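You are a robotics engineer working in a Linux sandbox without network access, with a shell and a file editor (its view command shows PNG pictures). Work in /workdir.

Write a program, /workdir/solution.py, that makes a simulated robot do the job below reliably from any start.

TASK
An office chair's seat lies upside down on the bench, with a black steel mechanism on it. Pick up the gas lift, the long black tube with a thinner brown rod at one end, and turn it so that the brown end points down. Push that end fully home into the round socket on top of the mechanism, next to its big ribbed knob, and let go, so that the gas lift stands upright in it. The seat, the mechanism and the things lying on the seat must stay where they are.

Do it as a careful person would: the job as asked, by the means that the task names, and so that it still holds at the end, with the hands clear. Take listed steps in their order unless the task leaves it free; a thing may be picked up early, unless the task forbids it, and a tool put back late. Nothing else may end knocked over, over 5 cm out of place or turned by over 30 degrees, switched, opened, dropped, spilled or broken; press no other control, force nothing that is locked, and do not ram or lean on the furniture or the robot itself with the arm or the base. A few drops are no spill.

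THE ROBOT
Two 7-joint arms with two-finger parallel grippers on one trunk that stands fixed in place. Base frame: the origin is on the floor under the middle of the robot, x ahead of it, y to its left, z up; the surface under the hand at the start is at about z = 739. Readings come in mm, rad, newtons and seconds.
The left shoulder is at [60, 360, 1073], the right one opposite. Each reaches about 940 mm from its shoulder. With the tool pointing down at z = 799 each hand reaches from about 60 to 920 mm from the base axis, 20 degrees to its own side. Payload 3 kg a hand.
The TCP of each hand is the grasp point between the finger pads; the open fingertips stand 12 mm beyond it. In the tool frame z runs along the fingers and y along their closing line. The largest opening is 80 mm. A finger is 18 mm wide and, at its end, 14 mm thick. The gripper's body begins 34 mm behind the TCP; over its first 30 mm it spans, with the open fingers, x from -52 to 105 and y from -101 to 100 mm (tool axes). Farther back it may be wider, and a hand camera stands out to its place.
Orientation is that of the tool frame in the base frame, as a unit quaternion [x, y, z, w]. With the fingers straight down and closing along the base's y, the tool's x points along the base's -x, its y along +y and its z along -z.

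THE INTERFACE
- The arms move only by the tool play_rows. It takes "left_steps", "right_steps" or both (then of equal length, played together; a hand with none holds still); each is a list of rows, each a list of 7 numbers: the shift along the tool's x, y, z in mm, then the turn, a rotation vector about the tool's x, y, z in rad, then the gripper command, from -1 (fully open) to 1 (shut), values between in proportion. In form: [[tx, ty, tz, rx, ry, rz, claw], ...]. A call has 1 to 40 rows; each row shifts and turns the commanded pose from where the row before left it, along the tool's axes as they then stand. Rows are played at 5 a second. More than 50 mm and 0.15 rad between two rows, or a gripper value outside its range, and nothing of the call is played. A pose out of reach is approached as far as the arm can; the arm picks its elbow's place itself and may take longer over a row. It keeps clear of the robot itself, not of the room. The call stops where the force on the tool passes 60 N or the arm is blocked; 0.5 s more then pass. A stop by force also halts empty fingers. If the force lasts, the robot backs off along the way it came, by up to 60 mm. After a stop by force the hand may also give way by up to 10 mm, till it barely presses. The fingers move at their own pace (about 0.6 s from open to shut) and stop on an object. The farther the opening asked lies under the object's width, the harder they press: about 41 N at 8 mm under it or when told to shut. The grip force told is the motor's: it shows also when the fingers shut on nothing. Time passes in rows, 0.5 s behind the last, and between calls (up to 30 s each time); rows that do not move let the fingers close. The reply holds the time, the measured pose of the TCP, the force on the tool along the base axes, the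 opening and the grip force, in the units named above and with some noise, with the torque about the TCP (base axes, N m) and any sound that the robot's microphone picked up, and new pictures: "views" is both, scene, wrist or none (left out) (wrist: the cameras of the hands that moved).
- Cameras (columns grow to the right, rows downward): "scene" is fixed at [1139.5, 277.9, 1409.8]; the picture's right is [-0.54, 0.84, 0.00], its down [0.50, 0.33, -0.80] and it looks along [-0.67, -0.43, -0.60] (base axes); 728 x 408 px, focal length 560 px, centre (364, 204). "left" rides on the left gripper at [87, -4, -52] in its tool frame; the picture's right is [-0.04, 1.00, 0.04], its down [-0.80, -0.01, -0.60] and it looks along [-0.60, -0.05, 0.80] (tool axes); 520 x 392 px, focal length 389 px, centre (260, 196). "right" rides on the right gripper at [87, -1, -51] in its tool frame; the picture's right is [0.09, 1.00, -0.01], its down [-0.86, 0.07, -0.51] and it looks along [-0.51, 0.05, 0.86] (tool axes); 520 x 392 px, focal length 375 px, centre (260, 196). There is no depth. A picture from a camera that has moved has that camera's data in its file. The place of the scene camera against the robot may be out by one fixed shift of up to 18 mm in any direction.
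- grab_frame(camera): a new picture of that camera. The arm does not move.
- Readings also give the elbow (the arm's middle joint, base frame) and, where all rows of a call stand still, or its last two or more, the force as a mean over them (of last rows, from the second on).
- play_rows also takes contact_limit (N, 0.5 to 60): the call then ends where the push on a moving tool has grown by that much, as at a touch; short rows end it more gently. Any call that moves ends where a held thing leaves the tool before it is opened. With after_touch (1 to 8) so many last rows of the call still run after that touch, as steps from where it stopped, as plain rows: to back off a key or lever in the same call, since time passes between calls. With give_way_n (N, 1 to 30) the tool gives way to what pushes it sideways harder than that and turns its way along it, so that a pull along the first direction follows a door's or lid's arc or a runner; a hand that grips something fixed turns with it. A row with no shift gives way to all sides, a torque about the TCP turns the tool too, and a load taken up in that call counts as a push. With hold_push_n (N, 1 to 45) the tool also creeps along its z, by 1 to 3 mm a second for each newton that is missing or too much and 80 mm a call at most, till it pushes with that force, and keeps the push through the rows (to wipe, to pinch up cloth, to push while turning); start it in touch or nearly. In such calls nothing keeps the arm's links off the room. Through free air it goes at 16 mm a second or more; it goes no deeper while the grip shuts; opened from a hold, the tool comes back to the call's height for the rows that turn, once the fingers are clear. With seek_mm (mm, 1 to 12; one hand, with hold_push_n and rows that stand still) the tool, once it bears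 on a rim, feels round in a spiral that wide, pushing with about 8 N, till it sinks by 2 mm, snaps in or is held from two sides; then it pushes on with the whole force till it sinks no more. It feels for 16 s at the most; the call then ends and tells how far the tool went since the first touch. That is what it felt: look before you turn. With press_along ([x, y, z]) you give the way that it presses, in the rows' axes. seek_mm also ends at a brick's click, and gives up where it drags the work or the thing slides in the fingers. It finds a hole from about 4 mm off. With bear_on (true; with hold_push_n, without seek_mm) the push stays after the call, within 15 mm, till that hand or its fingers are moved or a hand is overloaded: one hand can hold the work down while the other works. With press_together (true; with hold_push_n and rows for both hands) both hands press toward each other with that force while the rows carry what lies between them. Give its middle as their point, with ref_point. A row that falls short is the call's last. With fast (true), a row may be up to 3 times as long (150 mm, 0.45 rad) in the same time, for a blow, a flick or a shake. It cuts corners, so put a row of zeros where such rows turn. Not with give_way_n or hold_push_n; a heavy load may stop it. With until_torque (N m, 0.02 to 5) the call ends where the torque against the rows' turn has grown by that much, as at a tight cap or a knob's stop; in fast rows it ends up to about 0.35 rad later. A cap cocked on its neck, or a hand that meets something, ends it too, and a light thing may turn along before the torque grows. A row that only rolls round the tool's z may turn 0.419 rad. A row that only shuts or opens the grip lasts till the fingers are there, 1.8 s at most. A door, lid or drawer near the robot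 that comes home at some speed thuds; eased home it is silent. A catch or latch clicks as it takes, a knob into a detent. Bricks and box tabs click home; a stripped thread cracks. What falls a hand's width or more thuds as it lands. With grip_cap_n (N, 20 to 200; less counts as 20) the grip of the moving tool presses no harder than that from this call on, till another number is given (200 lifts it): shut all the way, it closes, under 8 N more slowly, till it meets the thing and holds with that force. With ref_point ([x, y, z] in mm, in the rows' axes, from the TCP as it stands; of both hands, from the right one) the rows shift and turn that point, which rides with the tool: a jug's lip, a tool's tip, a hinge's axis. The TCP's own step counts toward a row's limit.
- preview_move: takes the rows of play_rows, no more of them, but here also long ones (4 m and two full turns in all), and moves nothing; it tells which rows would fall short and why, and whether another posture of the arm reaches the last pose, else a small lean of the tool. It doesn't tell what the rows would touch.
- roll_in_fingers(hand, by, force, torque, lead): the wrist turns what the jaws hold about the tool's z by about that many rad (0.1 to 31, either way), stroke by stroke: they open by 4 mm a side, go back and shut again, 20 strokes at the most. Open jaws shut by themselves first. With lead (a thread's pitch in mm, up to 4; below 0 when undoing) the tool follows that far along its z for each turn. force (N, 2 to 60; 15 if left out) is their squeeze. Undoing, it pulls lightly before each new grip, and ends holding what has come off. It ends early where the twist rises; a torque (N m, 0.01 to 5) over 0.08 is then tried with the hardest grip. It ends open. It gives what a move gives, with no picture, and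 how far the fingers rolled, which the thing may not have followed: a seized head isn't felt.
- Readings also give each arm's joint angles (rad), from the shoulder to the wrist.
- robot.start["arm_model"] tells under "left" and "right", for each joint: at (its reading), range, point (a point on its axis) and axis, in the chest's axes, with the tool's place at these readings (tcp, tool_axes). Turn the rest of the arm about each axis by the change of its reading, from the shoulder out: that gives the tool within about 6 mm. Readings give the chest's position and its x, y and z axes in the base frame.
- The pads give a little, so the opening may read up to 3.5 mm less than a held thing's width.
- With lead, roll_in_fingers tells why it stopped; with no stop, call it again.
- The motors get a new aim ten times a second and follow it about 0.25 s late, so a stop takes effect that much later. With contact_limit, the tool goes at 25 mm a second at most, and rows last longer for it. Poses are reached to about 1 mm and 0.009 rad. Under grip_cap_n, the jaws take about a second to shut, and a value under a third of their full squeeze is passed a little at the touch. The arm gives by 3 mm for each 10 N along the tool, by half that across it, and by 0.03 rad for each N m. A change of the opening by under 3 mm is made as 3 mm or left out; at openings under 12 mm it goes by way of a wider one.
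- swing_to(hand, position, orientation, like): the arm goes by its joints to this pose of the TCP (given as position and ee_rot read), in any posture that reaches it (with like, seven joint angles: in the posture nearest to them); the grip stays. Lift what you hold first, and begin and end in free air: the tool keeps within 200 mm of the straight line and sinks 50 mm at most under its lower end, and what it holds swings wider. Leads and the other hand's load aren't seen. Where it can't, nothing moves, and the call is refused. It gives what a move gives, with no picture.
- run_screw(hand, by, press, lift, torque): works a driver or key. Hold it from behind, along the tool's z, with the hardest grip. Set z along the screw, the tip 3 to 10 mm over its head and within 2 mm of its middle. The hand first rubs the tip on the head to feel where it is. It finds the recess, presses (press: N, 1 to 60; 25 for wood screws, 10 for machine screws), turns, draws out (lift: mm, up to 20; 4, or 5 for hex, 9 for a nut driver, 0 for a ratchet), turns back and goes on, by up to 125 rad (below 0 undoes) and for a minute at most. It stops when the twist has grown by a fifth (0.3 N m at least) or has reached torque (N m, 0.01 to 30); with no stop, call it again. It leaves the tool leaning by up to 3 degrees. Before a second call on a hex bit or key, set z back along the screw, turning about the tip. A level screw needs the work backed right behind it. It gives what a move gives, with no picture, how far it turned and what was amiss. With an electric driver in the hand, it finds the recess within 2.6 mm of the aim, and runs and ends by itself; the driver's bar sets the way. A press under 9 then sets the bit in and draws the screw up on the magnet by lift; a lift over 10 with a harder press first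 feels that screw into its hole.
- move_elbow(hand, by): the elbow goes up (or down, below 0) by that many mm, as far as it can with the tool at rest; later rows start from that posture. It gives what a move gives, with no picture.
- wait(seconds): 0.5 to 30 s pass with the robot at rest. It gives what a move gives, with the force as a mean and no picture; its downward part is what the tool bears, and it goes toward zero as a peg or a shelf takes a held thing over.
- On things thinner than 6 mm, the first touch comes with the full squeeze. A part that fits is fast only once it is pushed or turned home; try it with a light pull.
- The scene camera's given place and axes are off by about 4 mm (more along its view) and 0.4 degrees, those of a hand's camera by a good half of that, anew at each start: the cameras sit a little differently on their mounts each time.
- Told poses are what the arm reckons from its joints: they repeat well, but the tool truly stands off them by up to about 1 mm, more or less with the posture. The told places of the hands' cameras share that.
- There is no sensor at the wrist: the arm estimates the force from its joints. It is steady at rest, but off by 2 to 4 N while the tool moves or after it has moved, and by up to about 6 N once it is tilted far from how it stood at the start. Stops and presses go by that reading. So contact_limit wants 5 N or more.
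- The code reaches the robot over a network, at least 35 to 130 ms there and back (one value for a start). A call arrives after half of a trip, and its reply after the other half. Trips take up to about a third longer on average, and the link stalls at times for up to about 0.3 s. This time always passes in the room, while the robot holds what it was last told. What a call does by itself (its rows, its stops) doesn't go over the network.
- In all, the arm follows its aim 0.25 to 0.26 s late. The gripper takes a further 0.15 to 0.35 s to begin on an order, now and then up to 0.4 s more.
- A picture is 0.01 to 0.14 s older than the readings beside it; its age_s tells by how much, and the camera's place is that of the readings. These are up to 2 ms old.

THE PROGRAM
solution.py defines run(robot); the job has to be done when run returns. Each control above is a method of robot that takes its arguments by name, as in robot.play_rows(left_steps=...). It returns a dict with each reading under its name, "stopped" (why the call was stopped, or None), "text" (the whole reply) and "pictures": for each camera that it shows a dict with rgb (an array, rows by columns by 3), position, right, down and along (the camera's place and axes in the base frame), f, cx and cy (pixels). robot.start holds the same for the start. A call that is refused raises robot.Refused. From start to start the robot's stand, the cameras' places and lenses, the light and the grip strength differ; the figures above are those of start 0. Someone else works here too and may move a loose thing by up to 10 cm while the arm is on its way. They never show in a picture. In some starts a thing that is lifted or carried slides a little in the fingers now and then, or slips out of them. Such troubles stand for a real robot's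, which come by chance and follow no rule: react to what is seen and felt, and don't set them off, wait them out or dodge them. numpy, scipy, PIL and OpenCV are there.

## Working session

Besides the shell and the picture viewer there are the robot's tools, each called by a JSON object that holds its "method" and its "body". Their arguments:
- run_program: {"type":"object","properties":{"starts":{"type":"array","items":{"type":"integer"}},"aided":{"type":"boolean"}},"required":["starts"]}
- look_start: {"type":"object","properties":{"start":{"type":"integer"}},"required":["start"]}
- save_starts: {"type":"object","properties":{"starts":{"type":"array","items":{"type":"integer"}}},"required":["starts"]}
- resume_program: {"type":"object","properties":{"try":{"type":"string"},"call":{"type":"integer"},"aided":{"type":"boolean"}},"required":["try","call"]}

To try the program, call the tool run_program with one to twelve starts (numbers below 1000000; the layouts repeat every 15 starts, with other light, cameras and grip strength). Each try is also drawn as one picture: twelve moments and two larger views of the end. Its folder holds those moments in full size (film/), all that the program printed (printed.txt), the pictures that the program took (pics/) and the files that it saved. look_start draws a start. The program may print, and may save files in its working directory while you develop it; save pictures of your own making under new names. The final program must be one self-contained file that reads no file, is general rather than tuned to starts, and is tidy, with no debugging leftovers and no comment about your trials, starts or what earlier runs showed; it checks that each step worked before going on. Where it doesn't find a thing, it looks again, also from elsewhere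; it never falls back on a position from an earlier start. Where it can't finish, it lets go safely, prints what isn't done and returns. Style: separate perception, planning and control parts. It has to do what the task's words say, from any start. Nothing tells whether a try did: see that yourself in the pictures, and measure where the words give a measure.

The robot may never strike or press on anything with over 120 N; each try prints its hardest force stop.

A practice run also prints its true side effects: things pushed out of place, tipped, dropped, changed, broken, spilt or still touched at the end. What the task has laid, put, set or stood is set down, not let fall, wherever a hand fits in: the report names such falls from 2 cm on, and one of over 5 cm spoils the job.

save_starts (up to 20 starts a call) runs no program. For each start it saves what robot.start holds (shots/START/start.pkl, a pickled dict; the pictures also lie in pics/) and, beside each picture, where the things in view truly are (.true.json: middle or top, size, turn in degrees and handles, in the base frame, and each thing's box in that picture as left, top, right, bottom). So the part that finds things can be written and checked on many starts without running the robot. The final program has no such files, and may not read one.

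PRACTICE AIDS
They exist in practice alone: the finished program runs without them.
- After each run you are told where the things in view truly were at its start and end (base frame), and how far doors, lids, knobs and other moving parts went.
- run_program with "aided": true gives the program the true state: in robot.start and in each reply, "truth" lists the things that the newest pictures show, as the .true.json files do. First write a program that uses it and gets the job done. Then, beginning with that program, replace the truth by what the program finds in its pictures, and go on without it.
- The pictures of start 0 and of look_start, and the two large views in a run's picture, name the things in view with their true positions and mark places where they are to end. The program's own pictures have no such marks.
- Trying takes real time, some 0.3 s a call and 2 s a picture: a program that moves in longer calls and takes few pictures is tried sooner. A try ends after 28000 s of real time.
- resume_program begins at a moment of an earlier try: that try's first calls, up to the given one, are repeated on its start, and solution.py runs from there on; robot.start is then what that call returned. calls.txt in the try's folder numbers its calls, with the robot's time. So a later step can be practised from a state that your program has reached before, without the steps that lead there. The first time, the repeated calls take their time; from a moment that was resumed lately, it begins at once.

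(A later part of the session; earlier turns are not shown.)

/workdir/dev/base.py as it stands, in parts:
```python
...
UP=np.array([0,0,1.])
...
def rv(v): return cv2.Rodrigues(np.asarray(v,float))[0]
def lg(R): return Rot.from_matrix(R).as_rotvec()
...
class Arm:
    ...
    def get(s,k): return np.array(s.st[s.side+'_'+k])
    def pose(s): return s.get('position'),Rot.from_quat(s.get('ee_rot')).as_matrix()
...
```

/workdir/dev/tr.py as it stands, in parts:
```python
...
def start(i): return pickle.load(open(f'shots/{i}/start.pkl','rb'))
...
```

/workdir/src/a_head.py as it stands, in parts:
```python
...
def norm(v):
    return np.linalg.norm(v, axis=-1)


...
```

```bash
cd /workdir && cat runs/015_*/log.txt; echo; cat runs/016_*/log.txt
```

```text
[[855.0, 194.0, 735.0], [859.0, 194.0, 1006.0], [858.0, 194.0, 837.0]]
up [-0.5  0.5  0. ] [ 2.6  1.7 -1.2] F [4.7 1.1 4.9] T [-0.4 -0.8 -6. ]  
up [-0.8  1.3 -1.2] [11.2  8.3  0.7] F [ 4.6  1.2 -0.8] T [ 2.2  1.  -5.8]  
up [-1.1  1.   3. ] [11.9  9.5 -0. ] F [ 3.8  3.  -2.5] T [ 0.9  1.4 -6. ]  
up [-0.6  1.3  5.6] [11.9  9.5 -0. ] F [ 4.5  1.7 -1.5] T [ 1.4  2.  -7.1]  
[[855.0, 194.0, 735.0], [858.0, 195.0, 1011.0], [858.0, 195.0, 842.0]]
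dn [-0.6  1.3  5.6] [11.9  9.5 -0. ] F [ 4.5  1.7 -1.5] T [ 1.2  2.  -7.1]  
dn [-0.4  1.3  4.6] [11.9  9.5 -0. ] F [ 3.5  1.1 -1.8] T [ 1.3  1.5 -5.8]  
dn [-1.2  0.9  3.8] [11.9  9.5 -0. ] F [ 4.3  2.6 -1. ] T [ 1.6  1.1 -7.3]  
dn [-1.   1.1  2.8] [11.9  9.5 -0. ] F [ 4.2  2.  -1.3] T [ 1.2  1.2 -6.9]  
dn [-0.6  1.   2.2] [11.9  9.5 -0. ] F [ 2.7  2.1 -0.9] T [ 1.7  1.3 -5.6]  
dn [-0.5  1.3  1.4] [11.9  9.5 -0. ] F [ 3.3  1.8 -0.8] T [ 1.6  1.4 -6. ]  
dn [-0.3  1.3  0.2] [11.9  9.5 -0. ] F [ 3.5  2.3 -0.5] T [ 1.7  1.8 -6.5]  
dn [-0.5  1.2  0.1] [11.9  9.5 -0. ] F [3.1 1.5 2.4] T [ 1.5  1.2 -5.6]  
dn [-0.2  0.4  0.3] [15.8 10.5 -0. ] F [1.6 1.7 8.6] T [ 3.3  3.4 -5.4]  
dn [-0.4  0.   0.2] [15.6  7.4  1.3] F [ 0.9  2.8 17.8] T [ 4.1  4.8 -6.8]  
dn [-0.1 -1.4 -0.1] [12.8  2.5 -1.2] F [ 0.1  2.2 25.8] T [ 2.9  4.5 -6.7]  
dn [-0.7  1.  -1.5] [-0.2 -3.2 -1.2] F [-5.3  5.1 34.4] T [ 1.   4.2 -6. ] snap 
[[856.0, 195.0, 735.0], [858.0, 195.0, 1005.0], [858.0, 195.0, 836.0]]

[[783.0, 66.0, 847.0], [781.0, 69.0, 1155.0], [785.0, 66.0, 963.0]]
up [ 0.8 -0.7  2.2] [-2.7  3.3 -0.9] F [-2.1 -1.4 -8.3] T [ 2.1  3.7 -4.6]  
up [ 0.2 -1.   5.6] [-4.7  3.5  1. ] F [-1.8 -0.7 -8. ] T [ 2.   5.6 -4.9]  
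[[783.0, 66.0, 847.0], [782.0, 69.0, 1161.0], [785.0, 65.0, 968.0]]
dn [ 0.7 -0.7  4.6] [-6.7  3.7 -1. ] F [-2.1 -0.5 -8.7] T [ 3.   5.2 -4.2]  
dn [ 0.3 -0.9  4.1] [-5.8  2.6 -0.1] F [-1.5 -0.4 -8.5] T [ 3.1  4.  -3.2]  
dn [ 0.7 -0.5  3.2] [-5.8  2.6 -0.1] F [-2.  -0.1 -8.6] T [ 2.7  4.2 -4. ]  
dn [ 0.6 -0.6  1.9] [-5.8  2.6 -0.1] F [-2.5  0.2 -8.2] T [ 2.3  3.6 -4.1]  
dn [ 0.1 -0.8  1.2] [-4.7  3.5  1. ] F [-2.3 -0.7 -8.6] T [ 3.2  4.2 -3.4]  
dn [ 0.6 -0.6  0.6] [-6.7  3.7 -1. ] F [-2.9 -0.9 -8. ] T [ 2.2  4.2 -3.9]  
dn [ 0.4 -0.5  0. ] [-7.6  4.8 -0.1] F [-2.9 -0.3 -5.2] T [ 1.9  3.7 -5. ]  
dn [-0.4 -0.9  0. ] [-6.9  1.7  1. ] F [-2.9 -0.5 -1.4] T [ 2.2  3.6 -5. ]  
dn [-0.8 -0.9  0. ] [-6.2 -1.4 -0.1] F [-3.2  0.3  9.4] T [ 0.7  4.5 -5.5]  
dn [-1.5  0.2 -0.1] [-9.4 -4.1  1. ] F [-2.5  0.5 17.8] T [-1.3  5.8 -5.2]  
dn [-2.4 -0.3 -0.3] [-7.6 -6.3  1. ] F [-3.1  1.  26.9] T [-2.   6.5 -5.5]  
dn [-3.5  0.6 -0.3] [ -2.1 -10.8   3.1] F [-1.9  0.9 35.4] T [-0.7  5.4 -4.3]  
dn [-4.   1.5 -0.6] [  4.6 -14.5   4.1] F [-2.6  2.1 42. ] T [ 0.8  4.6 -5.2]  
dn [-4.7  2.4 -5.4] [ 11.1 -20.1   5.2] F [-2.2  1.4 45.9] T [-1.6  5.2 -2.6]  
[[783.0, 66.0, 847.0], [777.0, 72.0, 1155.0], [784.0, 66.0, 962.0]]
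lat [-3.7  2.6 -5.7] [ 11.4 -16.2   5.2] F [-2.5  1.1 45.6] T [-1.3  6.5 -2.8]  
lat [-6.6  2.7 -5.9] [  9.7 -23.    8.3] F [-2.   1.  43.1] T [ 0.3  3.7 -4.5]  
lat [-5.1  4.1 -6.2] [  7.1 -19.8   5.2] F [-2.6  1.  43.4] T [-0.4  4.8 -4.1]  
lat [-5.5  1.6 -6. ] [ 12.9 -22.3   5.2] F [-3.1  2.4 42.8] T [ 1.7  3.7 -4.1]  
lat [  3.9  -2.8 -10. ] [ 8.4  3.2 -3.9] F [ 8.4 -1.8 40.4] T [ 0.1  9.1 -3.9] snap 
[[783.0, 67.0, 847.0], [785.0, 67.0, 1154.0], [785.0, 67.0, 962.0]]
```

```bash
cd /workdir && cat > dev/e7.py <<'EOF'
np.set_printoptions(precision=1,suppress=True,linewidth=250)
def run(robot):
    st={k:v for k,v in robot.start.items() if k!='pictures'}
    side='left' if st['left_grip_width']<70 else 'right'; other='right' if side=='left' else 'left'
    A=Arm(robot,side,st); A.claw=1.; p0,G0=A.pose(); f=open('log.txt','w'); h=212 if side=='left' else 308
    Z=[[0,0,0,0,0,0,1]]
    def play(tag,rows,**k):
        r=robot.play_rows(**{side+'_steps':rows},**k); st.update(r); p,G=A.pose()
        print(tag,p-p0,'len',round(np.linalg.norm(p-p0+UP*h)-h,1),'rim',p-G@G0.T@UP*h-p0+UP*h,'F',A.get('ft_force'),'T',A.get('wrist_torque')*10,r.get('heard') or '',(r['stopped'] or '')[:60],file=f,flush=True); return r.get('heard')
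    def tr():
        r=robot.grab_frame(camera=other); print([(t.get('pivot') or t['centre']) for t in r['truth'] if t['name'] in('gas lift','gas lift outer tube','tilt housing')],file=f,flush=True)
    tr()
    P=[(p0,G0)]
    for i in range(1,49):
        th=np.radians(3.5)*min(i/32,1); a=i*np.pi/8; R=rv([th*np.cos(a),th*np.sin(a),0]); P.append((p0-UP*h+R@UP*h,R@G0))
    for w in (.75,.5,.25,0):
        R=rv([w*th,0,0]); P.append((p0-UP*h+R@UP*h,R@G0))
    rows=[[*map(float,G.T@(q-p)),*map(float,lg(G.T@H)),1] for (p,G),(q,H) in zip(P,P[1:])]
    for i in range(0,52,4):
        if play('cone%d'%i,rows[i:i+4]): return tr()
    tr()
    for F in (15,20,25,30,35,40,45):
        if play('push%d'%F,Z*8,hold_push_n=F,press_along=[-1,0,0]): break
    tr()
EOF
cat dev/base.py dev/e7.py > solution.py
```

```text
(no output)
```

{"method": "resume_program", "body": {"try": "runs/013_start4", "call": 89, "aided": true}}

```text
start 4: the program ran to its end; ended at 125 s after 10 calls; force stops 0; side effects: gas tube is still touched; picture: runs/017_start4/film.png
truly, at the start (base frame, mm): tilt housing middle [817.0, 191.0, 740.0], turned to -0.0 degrees (shut 0.0, open 10.0); tilt tension knob middle [776.0, 188.0, 789.0], turned to 0.0 degrees (shut 0.0, open 720.0); gas lift outer tube middle [660.0, -113.0, 665.0], slid to -0.0 (shut 0.0, open 93.0); machine screw middle [805.0, 268.0, 716.0], turned 84.0 degrees; machine screw middle [733.0, 137.0, 721.0], turned -85.0 degrees; chair tilt mechanism middle [835.0, 192.0, 730.0], turned -85.0 degrees; long cross-head screwdriver middle [728.0, 83.0, 723.0], turned -10.0 degrees; seat height lever middle [869.0, 1.0, 753.0], turned to -0.0 degrees (shut 0.0, open 9.0); gas lift middle [828.0, -110.0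, 665.0], turned -89.0 degrees; chair seat middle [830.0, 191.0, 682.0], turned -85.0 degrees; sponge middle [914.0, -286.0, 657.0]
truly, at the end (base frame, mm): tilt housing middle [816.0, 194.0, 742.0], turned to -0.0 degrees (shut 0.0, open 10.0); gas lift outer tube middle [852.0, 197.0, 1007.0], slid to -0.0 (shut 0.0, open 93.0); gas lift middle [855.0, 198.0, 839.0], turned -137.0 degrees; tilt tension knob middle [774.0, 189.0, 791.0], turned to 0.0 degrees (shut 0.0, open 720.0); chair tilt mechanism middle [834.0, 197.0, 732.0], turned -83.0 degrees; seat height lever middle [875.0, 6.0, 755.0], turned to -0.0 degrees (shut 0.0, open 9.0); machine screw middle [733.0, 137.0, 721.0], turned -85.0 degrees; long cross-head screwdriver middle [728.0, 83.0, 723.0], turned -10.0 degrees; chair seat middle [830.0, 191.0, 682.0], turned -85.0 degrees
truly, parts that move: tilt housing turns from 0 (shut) to 10 (open) degrees: -0 at the start, -0 to -0 on the way, -0 at the end; tilt tension knob turns from 0 (shut) to 720 (open) degrees: 0 at the start, 0 to 0 on the way, 0 at the end; gas lift outer tube slides from 0 (shut) to 93 (open) mm: -0 at the start, -0 to -0 on the way, -0 at the end; seat height lever turns from 0 (shut) to 9 (open) degrees: -0 at the start, -0 to -0 on the way, -0 at the end
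```

{"method": "resume_program", "body": {"try": "runs/013_start0", "call": 88, "aided": true}}

```text
start 0: the program ran to its end; ended at 145 s after 24 calls; force stops 0; side effects: gas tube is still touched; picture: runs/018_start0/film.png
truly, at the start (base frame, mm): tilt housing middle [739.0, 71.0, 852.0], turned to -0.0 degrees (shut 0.0, open 10.0); gas lift outer tube middle [777.0, -290.0, 1028.0], slid to -0.0 (shut 0.0, open 106.0); tilt tension knob middle [693.0, 76.0, 908.0], turned to 0.0 degrees (shut 0.0, open 720.0); seat height lever middle [755.0, -154.0, 867.0], turned to -0.0 degrees (shut 0.0, open 9.0); gas lift middle [777.0, -290.0, 835.0], turned -98.0 degrees; machine screw middle [634.0, 29.0, 830.0], turned -97.0 degrees; long cross-head screwdriver middle [616.0, -30.0, 832.0], turned -21.0 degrees; machine screw middle [744.0, 160.0, 824.0], turned 73.0 degrees; oil can middle [551.0, -596.0, 838.0], turned 106.0 degrees; chair tilt mechanism middle [760.0, 68.0, 840.0], turned -97.0 degrees; chair seat middle [754.0, 68.0, 785.0], turned -97.0 degrees; sponge middle [730.0, -544.0, 757.0]
truly, at the end (base frame, mm): tilt housing middle [739.0, 71.0, 852.0], turned to -0.0 degrees (shut 0.0, open 10.0); gas lift outer tube middle [779.0, 69.0, 1155.0], slid to 0.0 (shut 0.0, open 106.0); gas lift middle [783.0, 66.0, 963.0], turned -67.0 degrees; tilt tension knob middle [693.0, 76.0, 908.0], turned to 0.0 degrees (shut 0.0, open 720.0); machine screw middle [744.0, 160.0, 824.0], turned 73.0 degrees; chair tilt mechanism middle [760.0, 68.0, 840.0], turned -97.0 degrees; chair seat middle [754.0, 68.0, 785.0], turned -97.0 degrees; long cross-head screwdriver middle [616.0, -30.0, 832.0], turned -21.0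 degrees; seat height lever middle [755.0, -154.0, 867.0], turned to -0.0 degrees (shut 0.0, open 9.0)
truly, parts that move: tilt housing turns from 0 (shut) to 10 (open) degrees: -0 at the start, -0 to -0 on the way, -0 at the end; gas lift outer tube slides from 0 (shut) to 106 (open) mm: -0 at the start, -0 to -0 on the way, 0 at the end; tilt tension knob turns from 0 (shut) to 720 (open) degrees: 0 at the start, 0 to 0 on the way, 0 at the end; seat height lever turns from 0 (shut) to 9 (open) degrees: -0 at the start, -0 to -0 on the way, -0 at the end
```

```bash
cd /workdir && cat runs/017_*/log.txt; echo; cat runs/018_*/log.txt
```

```text
[[855.0, 194.0, 735.0], [859.0, 194.0, 1006.0], [858.0, 194.0, 837.0]]
cone0 [ 1.2 -0.5  0.2] len 0.2 rim [0.2 0.1 0.2] F [2.9 1.  8.2] T [-0.3  1.8 -5.1]  
cone4 [-0.3  3.4  0.2] len 0.2 rim [-0.3  0.3  0.2] F [3.8 1.2 7.6] T [ 1.1  1.2 -5.5]  
cone8 [-5.1  0.4 -0.2] len -0.1 rim [-0.5  0.5 -0.2] F [4.7 2.3 9.7] T [ 1.3  1.6 -6.9]  
cone12 [-0.3 -6.8  0.1] len 0.2 rim [-0.7  0.3  0.2] F [ 2.1  2.9 10.9] T [ 2.1  2.  -5.4]  
cone16 [ 7.9 -0.5  0.6] len 0.7 rim [-0.8  0.6  0.8] F [2.3 1.4 8.9] T [-0.2  0.4 -4.4]  
cone20 [0.1 9.8 0.1] len 0.3 rim [-0.5  0.8  0.3] F [3.7 1.1 7.7] T [ 1.1  0.5 -6.1]  
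cone24 [-8.1  6.2 -0.6] len -0.4 rim [-1.6  4.2 -0.5] F [14.6  7.9  7.5] T [-3.3  7.5 -4.8] snap 
[[854.0, 199.0, 738.0], [852.0, 197.0, 1007.0], [855.0, 198.0, 839.0]]

[[783.0, 66.0, 847.0], [781.0, 69.0, 1155.0], [785.0, 66.0, 963.0]]
cone0 [ 2.6 -0.4 -0.2] len -0.2 rim [-0.3 -1.7 -0.2] F [-1.8 -0.8 -4.7] T [ 2.7  4.5 -5.4]  
cone4 [ 0.6  4.1 -0.5] len -0.5 rim [-0.6 -2.  -0.4] F [-2.6 -1.5 -6.9] T [ 2.   4.9 -4.3]  
cone8 [-7.   0.   0.3] len 0.4 rim [-1.  -1.8  0.4] F [-0.3 -0.1 -5.9] T [ 3.2  1.8 -3.8]  
cone12 [ 0.3 -9.9  0.4] len 0.6 rim [-1.1 -2.   0.5] F [-2.1  0.9 -5.1] T [ 3.6  1.5 -5.6]  
cone16 [11.8 -1.1 -0.5] len -0.3 rim [-1.5 -4.1 -0.2] F [-3.6 -1.4 -4.7] T [-1.4  3.6 -5.3]  
cone20 [ 0.5 13.3 -1.6] len -1.3 rim [-1.4 -3.5 -1.1] F [-1.6 -1.4 -9.2] T [ 1.7  3.4 -4.1]  
cone24 [-16.6  -0.6   0.4] len 0.8 rim [-2.3 -3.5  0.7] F [-2.2 -1.7 -7.8] T [ 2.   5.9 -3.3]  
cone28 [  0.  -20.    0.1] len 0.7 rim [-2.2 -4.3  0.5] F [-2.2 -1.7 -2.5] T [-0.7  4.2 -5.7]  
cone32 [18.9 -1.2  0.4] len 1.0 rim [-1.9 -4.7  1.1] F [-2.2 -2.6 -8.4] T [-0.9  3.4 -3.5]  
cone36 [-0.1 17.3  0.4] len 0.9 rim [-1.5 -3.   1.1] F [-0.2 -1.2 -6.4] T [-0.2  2.6 -1.7]  
cone40 [-19.1  -0.3   0.5] len 1.1 rim [-1.5 -1.1  1. ] F [-2.4 -1.  -5.8] T [ 1.3  4.6 -4.2]  
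cone44 [ -0.6 -19.9   0.6] len 1.2 rim [-1.7 -2.8  1.1] F [-2.6  0.  -1.2] T [ 0.1  6.  -5.2]  
cone48 [-0.3 -1.1  0.4] len 0.4 rim [-1.8 -3.4  0.4] F [-3.3 -3.1 -3.6] T [-0.9  4.9 -6.2]  
[[783.0, 66.0, 847.0], [781.0, 69.0, 1155.0], [784.0, 66.0, 963.0]]
push15 [-0.8 -0.8  0.4] len 0.4 rim [-1.3 -2.9  0.4] F [-3.5 -3.3  8. ] T [-2.6  5.7 -6. ]  
push20 [-1.4 -1.7  0.4] len 0.4 rim [-1.5 -2.9  0.4] F [-3.  -1.8 13.3] T [-2.2  6.7 -5.3]  
push25 [-1.6 -1.6  0.4] len 0.4 rim [-1.7 -2.8  0.4] F [-2.1 -1.5 19. ] T [-0.9  7.3 -3.8]  
push30 [-1.7 -1.2  0.3] len 0.3 rim [-0.8 -1.6  0.3] F [-2.3 -1.3 23.2] T [-1.2  8.5 -4.3]  
push35 [-2.3 -1.2  0.5] len 0.5 rim [-0.1 -0.5  0.5] F [-2.  -1.2 28.9] T [-1.3  8.7 -3.9]  
push40 [-2.7 -1.   0.4] len 0.4 rim [-0.   1.2  0.4] F [-2.1 -0.3 33.7] T [-1.3  8.2 -2.9]  
push45 [-2.9  0.   0.1] len 0.1 rim [0.5 3.4 0.1] F [-1.9 -0.8 38.7] T [-0.8  8.3 -4.2]  
[[783.0, 66.0, 847.0], [779.0, 69.0, 1155.0], [783.0, 66.0, 963.0]]
```

```bash
cd /workdir && ls -la . src dev && cat mk.sh && cat src/a_head.py
```

```text
.:
total 48
drwxr-xr-x  9 agent agent 4096 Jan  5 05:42 .
drwxr-xr-x 22 root  root  4096 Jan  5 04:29 ..
drwxr-xr-x  2 agent agent 4096 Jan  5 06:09 __pycache__
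drwxr-xr-x  2 agent agent 4096 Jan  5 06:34 dev
-rwxr-xr-x  1 agent agent  110 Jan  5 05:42 mk.sh
drwxr-xr-x  2 agent agent 4096 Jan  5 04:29 pics
drwxr-xr-x 31 agent agent 4096 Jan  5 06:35 runs
drwxr-xr-x 79 agent agent 4096 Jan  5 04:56 shots
-rw-r--r--  1 agent agent 5077 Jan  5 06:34 solution.py
drwxr-xr-x  2 agent agent 4096 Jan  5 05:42 src
drwxr-xr-x  3 agent agent 4096 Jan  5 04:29 start0

dev:
total 24240
drwxr-xr-x 2 agent agent    4096 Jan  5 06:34 .
drwxr-xr-x 9 agent agent    4096 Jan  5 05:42 ..
-rw-r--r-- 1 agent agent    2447 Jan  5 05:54 P.py
-rw-r--r-- 1 agent agent    3603 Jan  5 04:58 base.py
-rw-r--r-- 1 agent agent    1561 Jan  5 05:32 col.py
-rw-r--r-- 1 agent agent    2467 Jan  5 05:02 e1.py
-rw-r--r-- 1 agent agent    1539 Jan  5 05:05 e2.py
-rw-r--r-- 1 agent agent    1756 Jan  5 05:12 e3.py
-rw-r--r-- 1 agent agent    1061 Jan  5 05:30 e4.py
-rw-r--r-- 1 agent agent     979 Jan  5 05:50 e5.py
-rw-r--r-- 1 agent agent    1351 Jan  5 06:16 e6.py
-rw-r--r-- 1 agent agent    1474 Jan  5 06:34 e7.py
-rw-r--r-- 1 agent agent     316 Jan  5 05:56 ed.py
-rw-r--r-- 1 agent agent    1113 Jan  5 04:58 geo.py
-rw-r--r-- 1 agent agent     399 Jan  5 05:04 ld.py
-rw-r--r-- 1 agent agent 5802233 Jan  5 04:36 m_left0.png
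-rw-r--r-- 1 agent agent 5317132 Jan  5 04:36 m_right0.png
-rw-r--r-- 1 agent agent 4216940 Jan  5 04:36 m_scene0.png
-rw-r--r-- 1 agent agent 4145706 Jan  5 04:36 m_scene1.png
-rw-r--r-- 1 agent agent     822 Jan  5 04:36 mont.py
-rw-r--r-- 1 agent agent  808034 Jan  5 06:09 o.png
-rw-r--r-- 1 agent agent 4373821 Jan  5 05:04 o1.png
-rw-r--r-- 1 agent agent   16317 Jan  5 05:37 old_perception.py
-rw-r--r-- 1 agent agent    1258 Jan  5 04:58 reach.py
-rw-r--r-- 1 agent agent     306 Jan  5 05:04 show.py
-rw-r--r-- 1 agent agent    1634 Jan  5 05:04 sock.py
-rwxr-xr-x 1 agent agent     211 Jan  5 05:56 sum.sh
-rw-r--r-- 1 agent agent     758 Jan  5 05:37 t1.py
-rw-r--r-- 1 agent agent     836 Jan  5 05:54 t2.py
-rw-r--r-- 1 agent agent     909 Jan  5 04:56 tr.py
-rw-r--r-- 1 agent agent     356 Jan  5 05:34 v1.py
-rw-r--r-- 1 agent agent     699 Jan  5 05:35 v2.py
-rw-r--r-- 1 agent agent     604 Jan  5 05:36 v3.py
-rw-r--r-- 1 agent agent     424 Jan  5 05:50 v4.py
-rw-r--r-- 1 agent agent     804 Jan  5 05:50 v5.py
-rw-r--r-- 1 agent agent     836 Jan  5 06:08 v6.py
-rw-r--r-- 1 agent agent    3130 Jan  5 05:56 wrap.py
-rw-r--r-- 1 agent agent    1006 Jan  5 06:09 x1.py

src:
total 60
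drwxr-xr-x 2 agent agent  4096 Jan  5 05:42 .
drwxr-xr-x 9 agent agent  4096 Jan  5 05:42 ..
-rw-r--r-- 1 agent agent  4047 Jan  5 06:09 a_head.py
-rw-r--r-- 1 agent agent 21127 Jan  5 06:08 b_perception.py
-rw-r--r-- 1 agent agent  4503 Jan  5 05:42 c_planning.py
-rw-r--r-- 1 agent agent  4854 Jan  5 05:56 d_control.py
-rw-r--r-- 1 agent agent  7809 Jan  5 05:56 e_job.py
#!/bin/sh
cd /workdir; cat src/*.py "$@" > solution.py; python -m py_compile solution.py && wc -l solution.py
"""Stand an office chair's gas lift, brown end down, in the socket of the seat mechanism.

Both hand cameras survey the bench. One hand grips the black tube, turns it upright and, if the socket is
beyond its reach, passes it to the other. The free hand watches rod and socket from two sides to line them
up. The rod is lowered by feel, pushed home, checked and released.

Parts: geometry, perception, planning, control, the job. Units: mm, rad, N; base frame unless noted.
"""
from copy import copy
from dataclasses import dataclass
from itertools import combinations, permutations, product

import cv2
import numpy as np
from scipy.spatial.transform import Rotation

# Shape of the gas lift at scale 1, as stations along its axis from the tip of the brown rod.
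ROD_END, BAND, LENGTH = 162.0, 170.0, 380.0
ROD_RADIUS, TUBE_RADIUS = 14.0, 25.0
PROFILE = ((0.0, 40.0, ROD_END, ROD_END + 0.1, 330.0, LENGTH),
           (12.1, ROD_RADIUS, ROD_RADIUS, TUBE_RADIUS, TUBE_RADIUS, 22.5))

# Shape of the mechanism at scale 1, measured from the middle of the socket's mouth.
SOCKET_RADIUS, SOCKET_DEPTH = 14.2, 30.0
KNOB_DISTANCE, KNOB_RADIUS, KNOB_RIM, KNOB_HEIGHT = 86.0, 26.0, 26.0, 40.0

# Where the tube is gripped, and the tilt up to which the gas lift counts as standing.
BALANCE_STATION, PASSING_STATION, HIGH_STATION = 198.0, 258.0, 316.0
STANDING_TILT = 0.5

# Heights of the rod's tip over the socket's mouth.
CARRY_HEIGHT, HOVER_HEIGHT = KNOB_HEIGHT + 40.0, 28.0

# Camera places and aims for the survey, from a shoulder: ahead, towards the other arm, up.
SURVEY_EYES = ((280.0, 220.0, 210.0), (350.0, 90.0, 300.0), (280.0, -40.0, 210.0))
SURVEY_TARGETS = ((640.0, 260.0, -280.0), (450.0, 260.0, -330.0), (700.0, -50.0, -280.0))
WATCH_RANGE, WATCH_DIP = 380.0, 0.72

EDGE = 0.005
FULL_OPENING = 80.0
TOUCH_FORCE, PUSH_FORCES = 8.0, (20.0, 30.0, 38.0, 45.0, 45.0)


class Trouble(Exception):
    """A step did not work; the message tells which."""


# ======================================================================================================
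# Geometry
# ======================================================================================================

UP = np.array([0.0, 0.0, 1.0])


def norm(v):
    return np.linalg.norm(v, axis=-1)


def unit(v):
    v = np.asarray(v, float)
    return v / np.maximum(norm(v), 1e-9)[..., None]


def across(v, axis=UP):
    """The part of v that is square to a unit axis."""
    return v - axis * (v @ axis)


def angle_between(a, b):
    return float(np.arccos(np.clip(unit(a) @ unit(b), -1.0, 1.0)))


def azimuth(v):
    return float(np.arctan2(v[1], v[0]))


def heading(yaw, dip=0.0):
    """Unit vector with the given azimuth that points below the level by dip."""
    return np.array([np.cos(yaw) * np.cos(dip), np.sin(yaw) * np.cos(dip), -np.sin(dip)])


def rotation(vector):
    return Rotation.from_rotvec(vector).as_matrix()


def rotation_vector(matrix):
    return Rotation.from_matrix(matrix).as_rotvec()


def rotation_onto(a, b):
    """The shortest rotation that takes direction a to direction b."""
    return rotation(unit(np.cross(a, b)) * angle_between(a, b))


def axes_from(z, x):
    """Rotation matrix with the given z axis and its x axis as near to x as can be."""
    z = unit(z)
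    x = unit(across(np.asarray(x, float), z))
    return np.column_stack([x, np.cross(z, x), z])


@dataclass(frozen=True)
class Pose:
    position: np.ndarray
    axes: np.ndarray

    def __matmul__(self, other):
        return Pose(self.place(other.position), self.axes @ other.axes)

    def inverse(self):
        return Pose(-self.position @ self.axes, self.axes.T)

    def place(self, points):
        return self.position + np.asarray(points, float) @ self.axes.T

    def shifted(self, by):
        return Pose(self.position + by, self.axes)

    def backed(self, by):
        """This tool pose, drawn back along the fingers."""
        return self.shifted(-by * self.axes[:, 2])

    def at_height(self, z):
        return self.shifted(UP * (z - self.position[2]))
```

```bash
cd /workdir && cat src/b_perception.py
```

```text
# ======================================================================================================
# Perception
# ======================================================================================================

class View:
    """A picture with its camera, and maps of it that don't depend on exposure or colour cast."""

    def __init__(self, picture):
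        axes = np.column_stack([picture[name] for name in ("right", "down", "along")])
        self.pose = Pose(np.array(picture["position"], float), Rotation.from_matrix(axes).as_matrix())
        self.pivot = self.eye
        self.focal = picture["f"]
        self.centre = np.array([picture["cx"], picture["cy"]]) - 0.5
        rgb = np.asarray(picture["rgb"], np.float32)
        self.size = np.array(rgb.shape[1::-1])
        grey = cv2.GaussianBlur(rgb.mean(axis=2), (0, 0), 0.7)
        self.grey = grey / max(float(np.median(grey)), 1.0)
        tint = -np.diff(np.log(cv2.GaussianBlur(rgb, (0, 0), 1.1) + 8.0), axis=2)
        tint -= np.median(tint, axis=(0, 1))
        self.brown = np.clip(cv2.GaussianBlur(tint, (0, 0), 0.8).min(axis=2) / 0.1, 0.0, 1.0)
        self.shades = np.dstack([2.0 * np.sqrt(self.grey), tint]).astype(np.float32)

    def pinned(self, seen, place):
        """This view, shifted so that what it shows at one point lies at a place. Near there it is exact."""
        view = copy(self)
        view.pose, view.pivot = self.pose.shifted(place - seen), place
        return view

    @property
    def eye(self):
        return self.pose.position

    def depth(self, points):
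        return (points - self.eye) @ self.pose.axes[:, 2]

    def pixels_per_mm(self, points):
        return self.focal / np.maximum(self.depth(points), 20.0)

    def project(self, points):
        return self.centre + ((points - self.eye) @ self.pose.axes[:, :2]) * self.pixels_per_mm(points)[..., None]

    def shows(self, points, border=3):
        pixels = self.project(points)
        return (self.depth(points) > 20.0) & np.all((pixels > border) & (pixels < self.size - border), axis=-1)

    def rays(self, pixels):
        return unit((pixels - self.centre) / self.focal @ self.pose.axes[:, :2].T + self.pose.axes[:, 2])

    def sample(self, image, points):
        """Values of one of this view's maps at an array of points in space."""
        pixels = self.project(points).reshape(len(points), -1, 2).astype(np.float32)
        values = cv2.remap(image, pixels, None, cv2.INTER_LINEAR, borderMode=cv2.BORDER_REPLICATE)
        return values.reshape(points.shape[:-1] + image.shape[2:])

    def error_at(self, point):
        """How far off, across its line of sight, this view may place a point."""
        return 0.1 + 0.005 * norm(point - self.pivot)


@dataclass(frozen=True)
class Sighting:
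    """What one view tells of a shape: linear equations in its values, and how well it matched (0 to 1)."""
    equations: list
    support: float


def solve(equations):
    """Least squares over equations (coefficients, value, error)."""
    coefficients, values, errors = (np.array(column, float) for column in zip(*equations))
    return np.linalg.lstsq(coefficients / errors[:, None], values / errors, rcond=None)[0]


def refine(shape, views, reaches, **spread):
    """Fit a shape to the views, searching within each reach (mm) in turn. Gives it and its supports."""
    prior = shape.prior(**spread)
    for reach in reaches:
        sightings = [shape.sighting(view, reach) for view in views]
        shape = shape.from_values(solve(prior + [e for s in sightings if s.support > shape.SEEN for e in s.equations]))
    return shape, np.array([sighting.support for sighting in sightings])


@dataclass(frozen=True)
class GasLift:
    """Its six values are the tip and the axis times the scale."""
    tip: np.ndarray
    axis: np.ndarray
    scale: float = 1.0

    SEEN = 0.3      # the least support of a sighting that counts
    PIECE = 14.0    # the length over which edges are averaged

    @staticmethod
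    def from_values(values):
        return GasLift(values[:3], unit(values[3:]), float(np.clip(norm(values[3:]), 0.75, 1.3)))

    def point(self, station):
        return self.tip + np.multiply.outer(np.asarray(station) * self.scale, self.axis)

    def radius(self, station):
        return np.interp(station, *PROFILE) * self.scale

    def station(self, point):
        return float((point - self.tip) @ self.axis) / self.scale

    def tilt(self):
        return angle_between(self.axis, UP)

    def placed(self, pose):
        return GasLift(pose.place(self.tip), pose.axes @ self.axis, self.scale)

    def gap(self, other):
        """The largest distance between like points of two gas lifts."""
        return float(norm(self.point([0.0, LENGTH]) - other.point([0.0, LENGTH])).max())

    @staticmethod
    def on_plane(station, normal, point, error):
        return np.r_[normal, station * normal], normal @ point, error

    def prior(self, station=BAND, shift=30.0, slide=30.0, turn=0.2, rescale=0.06):
        """Equations that keep a fit near this gas lift: its point at one station, its axis and its scale."""
        ways = axes_from(self.axis, np.eye(3)[np.argmin(np.abs(self.axis))]).T
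        places = [self.on_plane(station, way, self.point(station), e) for way, e in zip(ways, (shift, shift, slide))]
        spans = [(np.r_[0.0 * way, way], way @ self.axis * self.scale, e) for way, e in zip(ways, (turn, turn, rescale))]
        return places + spans

    def facing(self, view):
        """The distance from the axis to the eye, the direction to it, and the direction across both."""
        to_eye = across(view.eye - self.tip, self.axis)
        return max(norm(to_eye), 2.0 * TUBE_RADIUS), unit(to_eye), np.cross(self.axis, unit(to_eye))

    def visible_pieces(self, view):
        """The stations of the pieces whose both flanks a view shows, and their apparent half widths."""
        distance, _, side = self.facing(view)
        hidden = max(self.station(view.eye) - ROD_END, 0.0) / distance * TUBE_RADIUS
        stations = np.r_[np.arange(10.0, ROD_END - 10.0 - hidden, self.PIECE), np.arange(BAND + 20.0, LENGTH - 10.0, self.PIECE)]
        widths = self.radius(stations) / np.sqrt(1.0 - (self.radius(stations) / distance) ** 2)
        shown = view.shows(self.point(stations) + np.multiply.outer([widths, -widths], side)).all(axis=0)
        return stations[shown], widths[shown]

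    def piece_evidence(self, view, station, widths, shifts):
        """For each trial width and sideways shift of a piece: how well it has two flanks, and a brown middle.

        Only sharp edges in pairs count, because a highlight is stronger than either flank."""
        offsets = np.arange(shifts[0] - 2.0 * widths[-1], shifts[-1] + 2.0 * widths[-1], shifts[1] - shifts[0])
        strip = self.point(station + self.PIECE * np.linspace(-0.5, 0.5, 12))[:, None] + np.outer(offsets, self.facing(view)[2])
        pixel = 1.0 / view.pixels_per_mm(self.point(station))
        slope = norm(np.gradient(view.sample(view.shades, strip).mean(axis=0), offsets, axis=0)) * pixel
        around = np.interp(offsets + max(1.5 * pixel, 1.0) * np.array([[-1.0], [1.0]]), offsets, slope).mean(axis=0)
        sharp = np.maximum(slope - around, 1e-5)
        left, right = (np.interp(shifts + sign * widths[:, None], offsets, sharp) for sign in (-1.0, 1.0))
        flanks = 1.0 / (1.0 + EDGE / left + EDGE / right)
        if station > ROD_END:
            return flanks, 0.0 * shifts
        brown = view.sample(view.brown, strip).mean(axis=0)
        inside, left, right = (np.interp(shifts + widths.mean() * np.array(at)[:, None], offsets, brown).mean(axis=0)
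                               for at in ((-0.7, -0.35, 0.0, 0.35, 0.7), (-1.7, -1.3), (1.3, 1.7)))
        return flanks, inside - np.maximum(left, right)

    def sighting(self, view, reach):
        """Try every straight course within reach (mm) to either side, at several widths."""
        stations, widths = self.visible_pieces(view)
        if len(stations) < 4:
            return Sighting([], 0.0)
        shifts = np.linspace(-reach, reach, 41 + 2 * int(reach))
        factors = np.linspace(0.9, 1.1, 17)
        flanks, brown = map(np.array, zip(*(self.piece_evidence(view, station, width * factors, shifts)
                                            for station, width in zip(stations, widths))))
        share = (stations - stations[0]) / (stations[-1] - stations[0])
        first, last = np.indices((len(shifts), len(shifts))).reshape(2, -1)
        courses = np.rint(np.outer(1.0 - share, first) + np.outer(share, last)).astype(int)
        totals = sum(score[:, course] for score, course in zip(flanks + brown[:, None], courses))
        factor, best = np.unravel_index(np.argmax(totals), totals.shape)
        pieces, course = np.arange(len(stations)), courses[:, best]

        support = flanks[pieces, factor, course].mean()
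        on_rod = stations < 0.75 * ROD_END
        if on_rod.sum() > 2:
            support = np.sqrt(support * max(brown[pieces, course][on_rod].mean(), 0.0))

        distance, near, side = self.facing(view)
        ends = self.point(stations[[0, -1]]) + np.outer(shifts[course[[0, -1]]], side)
        normal, axis = unit(np.cross(*(ends - view.eye))), unit(ends[1] - ends[0])
        sideways = [self.on_plane(s, normal, view.eye, view.error_at(end)) for s, end in zip(stations[[0, -1]], ends)]
        by_width = (np.r_[near, stations.mean() * near + distance / factors[factor] / self.scale * self.axis],
                    near @ view.eye, distance * (0.02 + 0.08 / view.pixels_per_mm(ends).max()))
        seen = GasLift(ends[0] - axis * stations[0] * self.scale, axis, self.scale)
        return Sighting(sideways + [by_width] + seen.landmarks(view, 2.0 * reach + 6.0), float(support))

    def landmarks(self, view, reach):
        """Equations from where, along the axis, a view shows the rod's brown tip and the tube's brown band."""
        _, near, side = self.facing(view)
        shifts = np.arange(-reach - 15.0, reach + 15.0, 0.5)
        equations = []
        for station, arc, pattern in ((0.0, 0.6, ((-6, -1), (-2, -1), (2, 1), (6, 1))),
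                                      (BAND, 1.2, ((-11, -1), (-1, 1), (1, 1), (9, -1)))):
            turns = np.linspace(-arc, arc, 13)
            spokes = (np.outer(np.cos(turns), near) + np.outer(np.sin(turns), side)) * self.radius(station)
            arcs = self.point(station + shifts)[:, None] + spokes
            brown = view.sample(view.brown, arcs).mean(axis=1)
            match = sum(sign * np.interp(shifts + at, shifts, brown) for at, sign in pattern) / 2.0
            match = np.convolve(match, np.ones(9) / 9.0, "same") * (np.abs(shifts) < reach)
            mark = arcs[np.argmax(match), len(turns) // 2]
            if match.max() > 0.2 and view.shows(mark, border=10):
                equations.append(self.on_plane(station, unit(np.cross(side, mark - view.eye)),
                                               view.eye - near * self.radius(station), 2.0 + view.error_at(mark)))
        return equations


def best_ring(view, middle, radii, reach, step, dark_inside):
    """The level ring that best follows edges, with its centre reach[0] to reach[1] mm from middle.

    Gives its centre, its radius and how well it matched (0 to 1)."""
    def plane(extent):
        offsets = step * np.arange(-np.ceil(extent / step) - 2, np.ceil(extent / step) + 3)
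        return offsets + 1j * offsets[:, None]

    def place(spots):
        return middle + np.stack([spots.real, spots.imag, 0.0 * spots.real], axis=-1)

    spots, spokes = plane(reach[1] + radii.max()), plane(radii.max())
    pixel = 1.0 / view.pixels_per_mm(middle)
    patch = cv2.GaussianBlur(view.sample(view.grey, place(spots)), (0, 0), 0.5 * pixel / step)
    slope = (np.gradient(patch, axis=1) + 1j * np.gradient(patch, axis=0)) * pixel / step
    order = 1 if dark_inside else 2
    field = np.exp(1j * order * np.angle(slope)) * np.abs(slope) / (np.abs(slope) + 0.03)
    allowed = (np.abs(spots) >= reach[0]) & (np.abs(spots) <= reach[1])
    matches = []
    for radius in radii:
        weight = np.exp(-((np.abs(spokes) - radius) / step) ** 2)
        ring = np.exp(1j * order * np.angle(spokes)) * weight / weight.sum()
        matches.append(allowed * sum(cv2.filter2D(part(field).astype(np.float32), -1, part(ring).astype(np.float32))
                                     for part in (np.real, np.imag)))
    size, row, column = np.unravel_index(np.argmax(matches), np.shape(matches))
    return place(spots[row, column]), radii[size], float(matches[size][row, column])


@dataclass(frozen=True)
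class Socket:
    """Its four values are the middle of the mouth and the scale."""
    mouth: np.ndarray
    scale: float = 1.0

    SEEN = 0.45

    @staticmethod
    def from_values(values):
        return Socket(values[:3], float(np.clip(values[3], 0.75, 1.3)))

    def prior(self, shift=30.0, rise=30.0, rescale=0.06):
        return list(zip(np.eye(4), np.r_[self.mouth, self.scale], (shift, shift, rise, rescale)))

    def sighting(self, view, reach):
        if not view.shows(self.mouth, border=10):
            return Sighting([], 0.0)
        radii = SOCKET_RADIUS * self.scale * np.linspace(0.88, 1.12, 9)
        mouth, radius, support = best_ring(view, self.mouth, radii, (0.0, reach), 0.3 + 0.02 * reach, True)
        ray, distance = unit(mouth - view.eye), norm(mouth - view.eye)
        equations = [(np.r_[way, 0.0], way @ mouth, view.error_at(mouth)) for way in axes_from(ray, [1.0, 0.0, 1.0]).T[:2]]
        range_error = distance * (0.02 + 0.03 / view.pixels_per_mm(mouth))
        return Sighting(equations + [(np.r_[ray, -distance * SOCKET_RADIUS / radius], ray @ view.eye, range_error)], support)

    def knob_support(self, view):
        """How well a view shows the round top of the knob next to this socket."""
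        radii = KNOB_RADIUS * self.scale * np.linspace(0.9, 1.1, 5)
        reach = KNOB_DISTANCE * self.scale * np.array([0.85, 1.15])
        return best_ring(view, self.mouth + UP * KNOB_RIM * self.scale, radii, reach, 1.4, False)[2]


def brown_streaks(view):
    """Rays to the two ends of each longish brown patch."""
    mask = cv2.morphologyEx((view.brown > 0.55).astype(np.uint8), cv2.MORPH_CLOSE, np.ones((3, 3)))
    count, labels, stats, _ = cv2.connectedComponentsWithStats(cv2.morphologyEx(mask, cv2.MORPH_OPEN, np.ones((5, 5))))
    streaks = []
    for label in 1 + np.argsort(-stats[1:count, cv2.CC_STAT_AREA])[:14]:
        pixels = np.argwhere(labels == label)[:, ::-1].astype(float)
        middle = pixels.mean(axis=0)
        variances, directions = np.linalg.eigh(np.cov(pixels.T))
        if len(pixels) > 80 and variances[1] > 2.5 * variances[0]:
            ends = np.percentile((pixels - middle) @ directions[:, 1], [3, 97])
            streaks.append(view.rays(middle + np.outer(ends, directions[:, 1])))
    return streaks


def streak_in_space(eyes, streaks):
    """The two ends of a streak seen from several eyes, or None if the sightings don't agree."""
    ends = []
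    for end in (0, 1):
        planes = unit([np.cross(*streak) for streak in streaks])
        cuts = np.cross(planes, [streak[end] for streak in streaks])
        normals = np.vstack([planes, 0.12 * cuts])
        levels = np.sum(normals * np.vstack([eyes, eyes]), axis=1)
        point = np.linalg.lstsq(normals, levels, rcond=None)[0]
        ranges = [(point - eye) @ streak[end] for eye, streak in zip(eyes, streaks)]
        if norm(normals @ point - levels) > 6.0 or min(ranges) < 80.0 or max(ranges) > 1400.0:
            return None
        ends.append(point)
    return ends


def find_gas_lift(views):
    """The gas lift in any pose, from at least two views of it; None if they don't show it."""
    guesses = []
    for (first, streaks_a), (second, streaks_b) in combinations([(v, brown_streaks(v)) for v in views], 2):
        if norm(first.eye - second.eye) < 60.0:
            continue
        for a, b, order in product(streaks_a, streaks_b, (1, -1)):
            ends = streak_in_space([first.eye, second.eye], [a, b[::order]])
            if ends and 60.0 < norm(ends[1] - ends[0]) < 230.0:
                rod = np.linspace(*ends, 12)
                brown = sum(np.mean(view.sample(view.brown, rod) * view.shows(rod)) for view in views)
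                guesses += [(brown, GasLift(tip, unit(other - tip))) for tip, other in (ends, ends[::-1])]

    tried, best, best_score = [], None, 0.0
    for _, guess in sorted(guesses, key=lambda entry: -entry[0]):
        if len(tried) < 10 and all(guess.gap(other) > 40.0 for other in tried):
            tried.append(guess)
            lift, supports = refine(guess, views, (20.0, 12.0, 8.0))
            score = np.sum(supports ** 4)
            if np.sum(supports > 0.5) > 1 and 0.85 < lift.scale < 1.17 and score > best_score:
                best, best_score = lift, score
    return best


def dark_mouths(view):
    """Dark patches that look like a level circle, each as the way from the eye to a mouth of scale 1."""
    found = []
    for level in (0.22, 0.3, 0.4, 0.55, 0.15):
        contours, _ = cv2.findContours((view.grey < level).astype(np.uint8), cv2.RETR_LIST, cv2.CHAIN_APPROX_NONE)
        for contour in contours:
            if not 25.0 < -cv2.contourArea(contour, oriented=True) < 6000.0:
                continue
            rays = view.rays(contour[:, 0].astype(float))
            if rays[:, 2].max() > -0.25:
                continue
            flat = rays[:, :2] / -rays[:, 2:]
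            middle = np.linalg.lstsq(np.c_[2.0 * flat, np.ones(len(flat))], np.sum(flat ** 2, axis=1), rcond=None)[0][:2]
            radii = norm(flat - middle) + 0.5 / (view.focal * -rays[:, 2])
            way = np.r_[middle, -1.0] * SOCKET_RADIUS / radii.mean()
            if radii.std() < 0.1 * radii.mean() and norm(way) < 1500.0 \
                    and all(angle_between(way, other) > 0.01 for other in found):
                sizes = SOCKET_RADIUS * np.linspace(0.8, 1.4, 13)
                mouth, radius, support = best_ring(view, view.eye + way, sizes, (0.0, 4.0), 0.7, True)
                if support > Socket.SEEN:
                    found.append((mouth - view.eye) * SOCKET_RADIUS / radius)
    return found


def find_socket(views, lowest):
    """The socket, above a height and next to its knob, from at least two views; None if they don't show it."""
    tried, best = [], None
    for (first, mouths_a), (second, mouths_b) in combinations([(v, dark_mouths(v)) for v in views], 2):
        for a, b in product(mouths_a, mouths_b):
            scales = np.linalg.lstsq(np.column_stack([a, -b]), second.eye - first.eye, rcond=None)[0]
            mouth = first.eye + a * scales[0]
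            if norm(second.eye + b * scales[1] - mouth) > 12.0 or np.abs(scales - 1.0).max() > 0.25 or mouth[2] < lowest \
                    or angle_between(a, b) < 0.12 or any(norm(mouth - other) < 20.0 for other in tried):
                continue
            tried.append(mouth)
            socket, supports = refine(Socket(mouth, float(scales.mean())), views, (14.0, 8.0))
            knobs = np.array([socket.knob_support(view) for view, s in zip(views, supports) if s > Socket.SEEN])
            if np.sum(knobs > 0.55) > 1 and (best is None or socket.mouth[2] > best.mouth[2]):
                best = socket
    return best


def follow_gas_lift(lift, station, view):
    """The gas lift corrected by one more view, or None if that view doesn't show it about there."""
    free, supports = refine(lift, [view], (16.0, 8.0), station=station, turn=0.03, rescale=0.01)
    allowed = 8.0 + 0.04 * norm(view.eye - lift.point(station))
    if supports[0] < 0.5 or norm(free.point(station) - lift.point(station)) > allowed:
        return None
    return refine(lift, [view], (16.0, 6.0), station=station, shift=4.0, slide=5.0, turn=0.02, rescale=0.015)[0]


def locate_together(socket, lift, station, views):
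    """The socket, and the gas lift that is held at a station, as the same views show them.

    Each view is pinned to the socket first, so that the camera's error cancels between the two."""
    socket, supports = refine(socket, views, (16.0, 8.0), shift=10.0, rise=3.0, rescale=0.05)
    if supports.min() < 0.6:
        socket = find_socket(views, socket.mouth[2] - 30.0)
    if socket is None:
        raise Trouble("the socket is not to be seen")
    views = [view.pinned(refine(socket, [view], (8.0, 2.0), rise=0.01)[0].mouth, socket.mouth) for view in views]
    lift, supports = refine(lift, views, (25.0, 10.0, 3.0), station=station, shift=3.0, rescale=0.005)
    if supports.min() < 0.5:
        lift = find_gas_lift(views)
    if lift is None:
        raise Trouble("the rod is not to be seen over the socket")
    return socket, lift


def check_gas_lift(lift, views):
    """The gas lift as the views show it very near the given one, or None."""
    lift, supports = refine(lift, views, (6.0, 4.0), station=0.0, shift=3.0, slide=5.0, rescale=0.005)
    return lift if supports.min() > 0.5 else None
```

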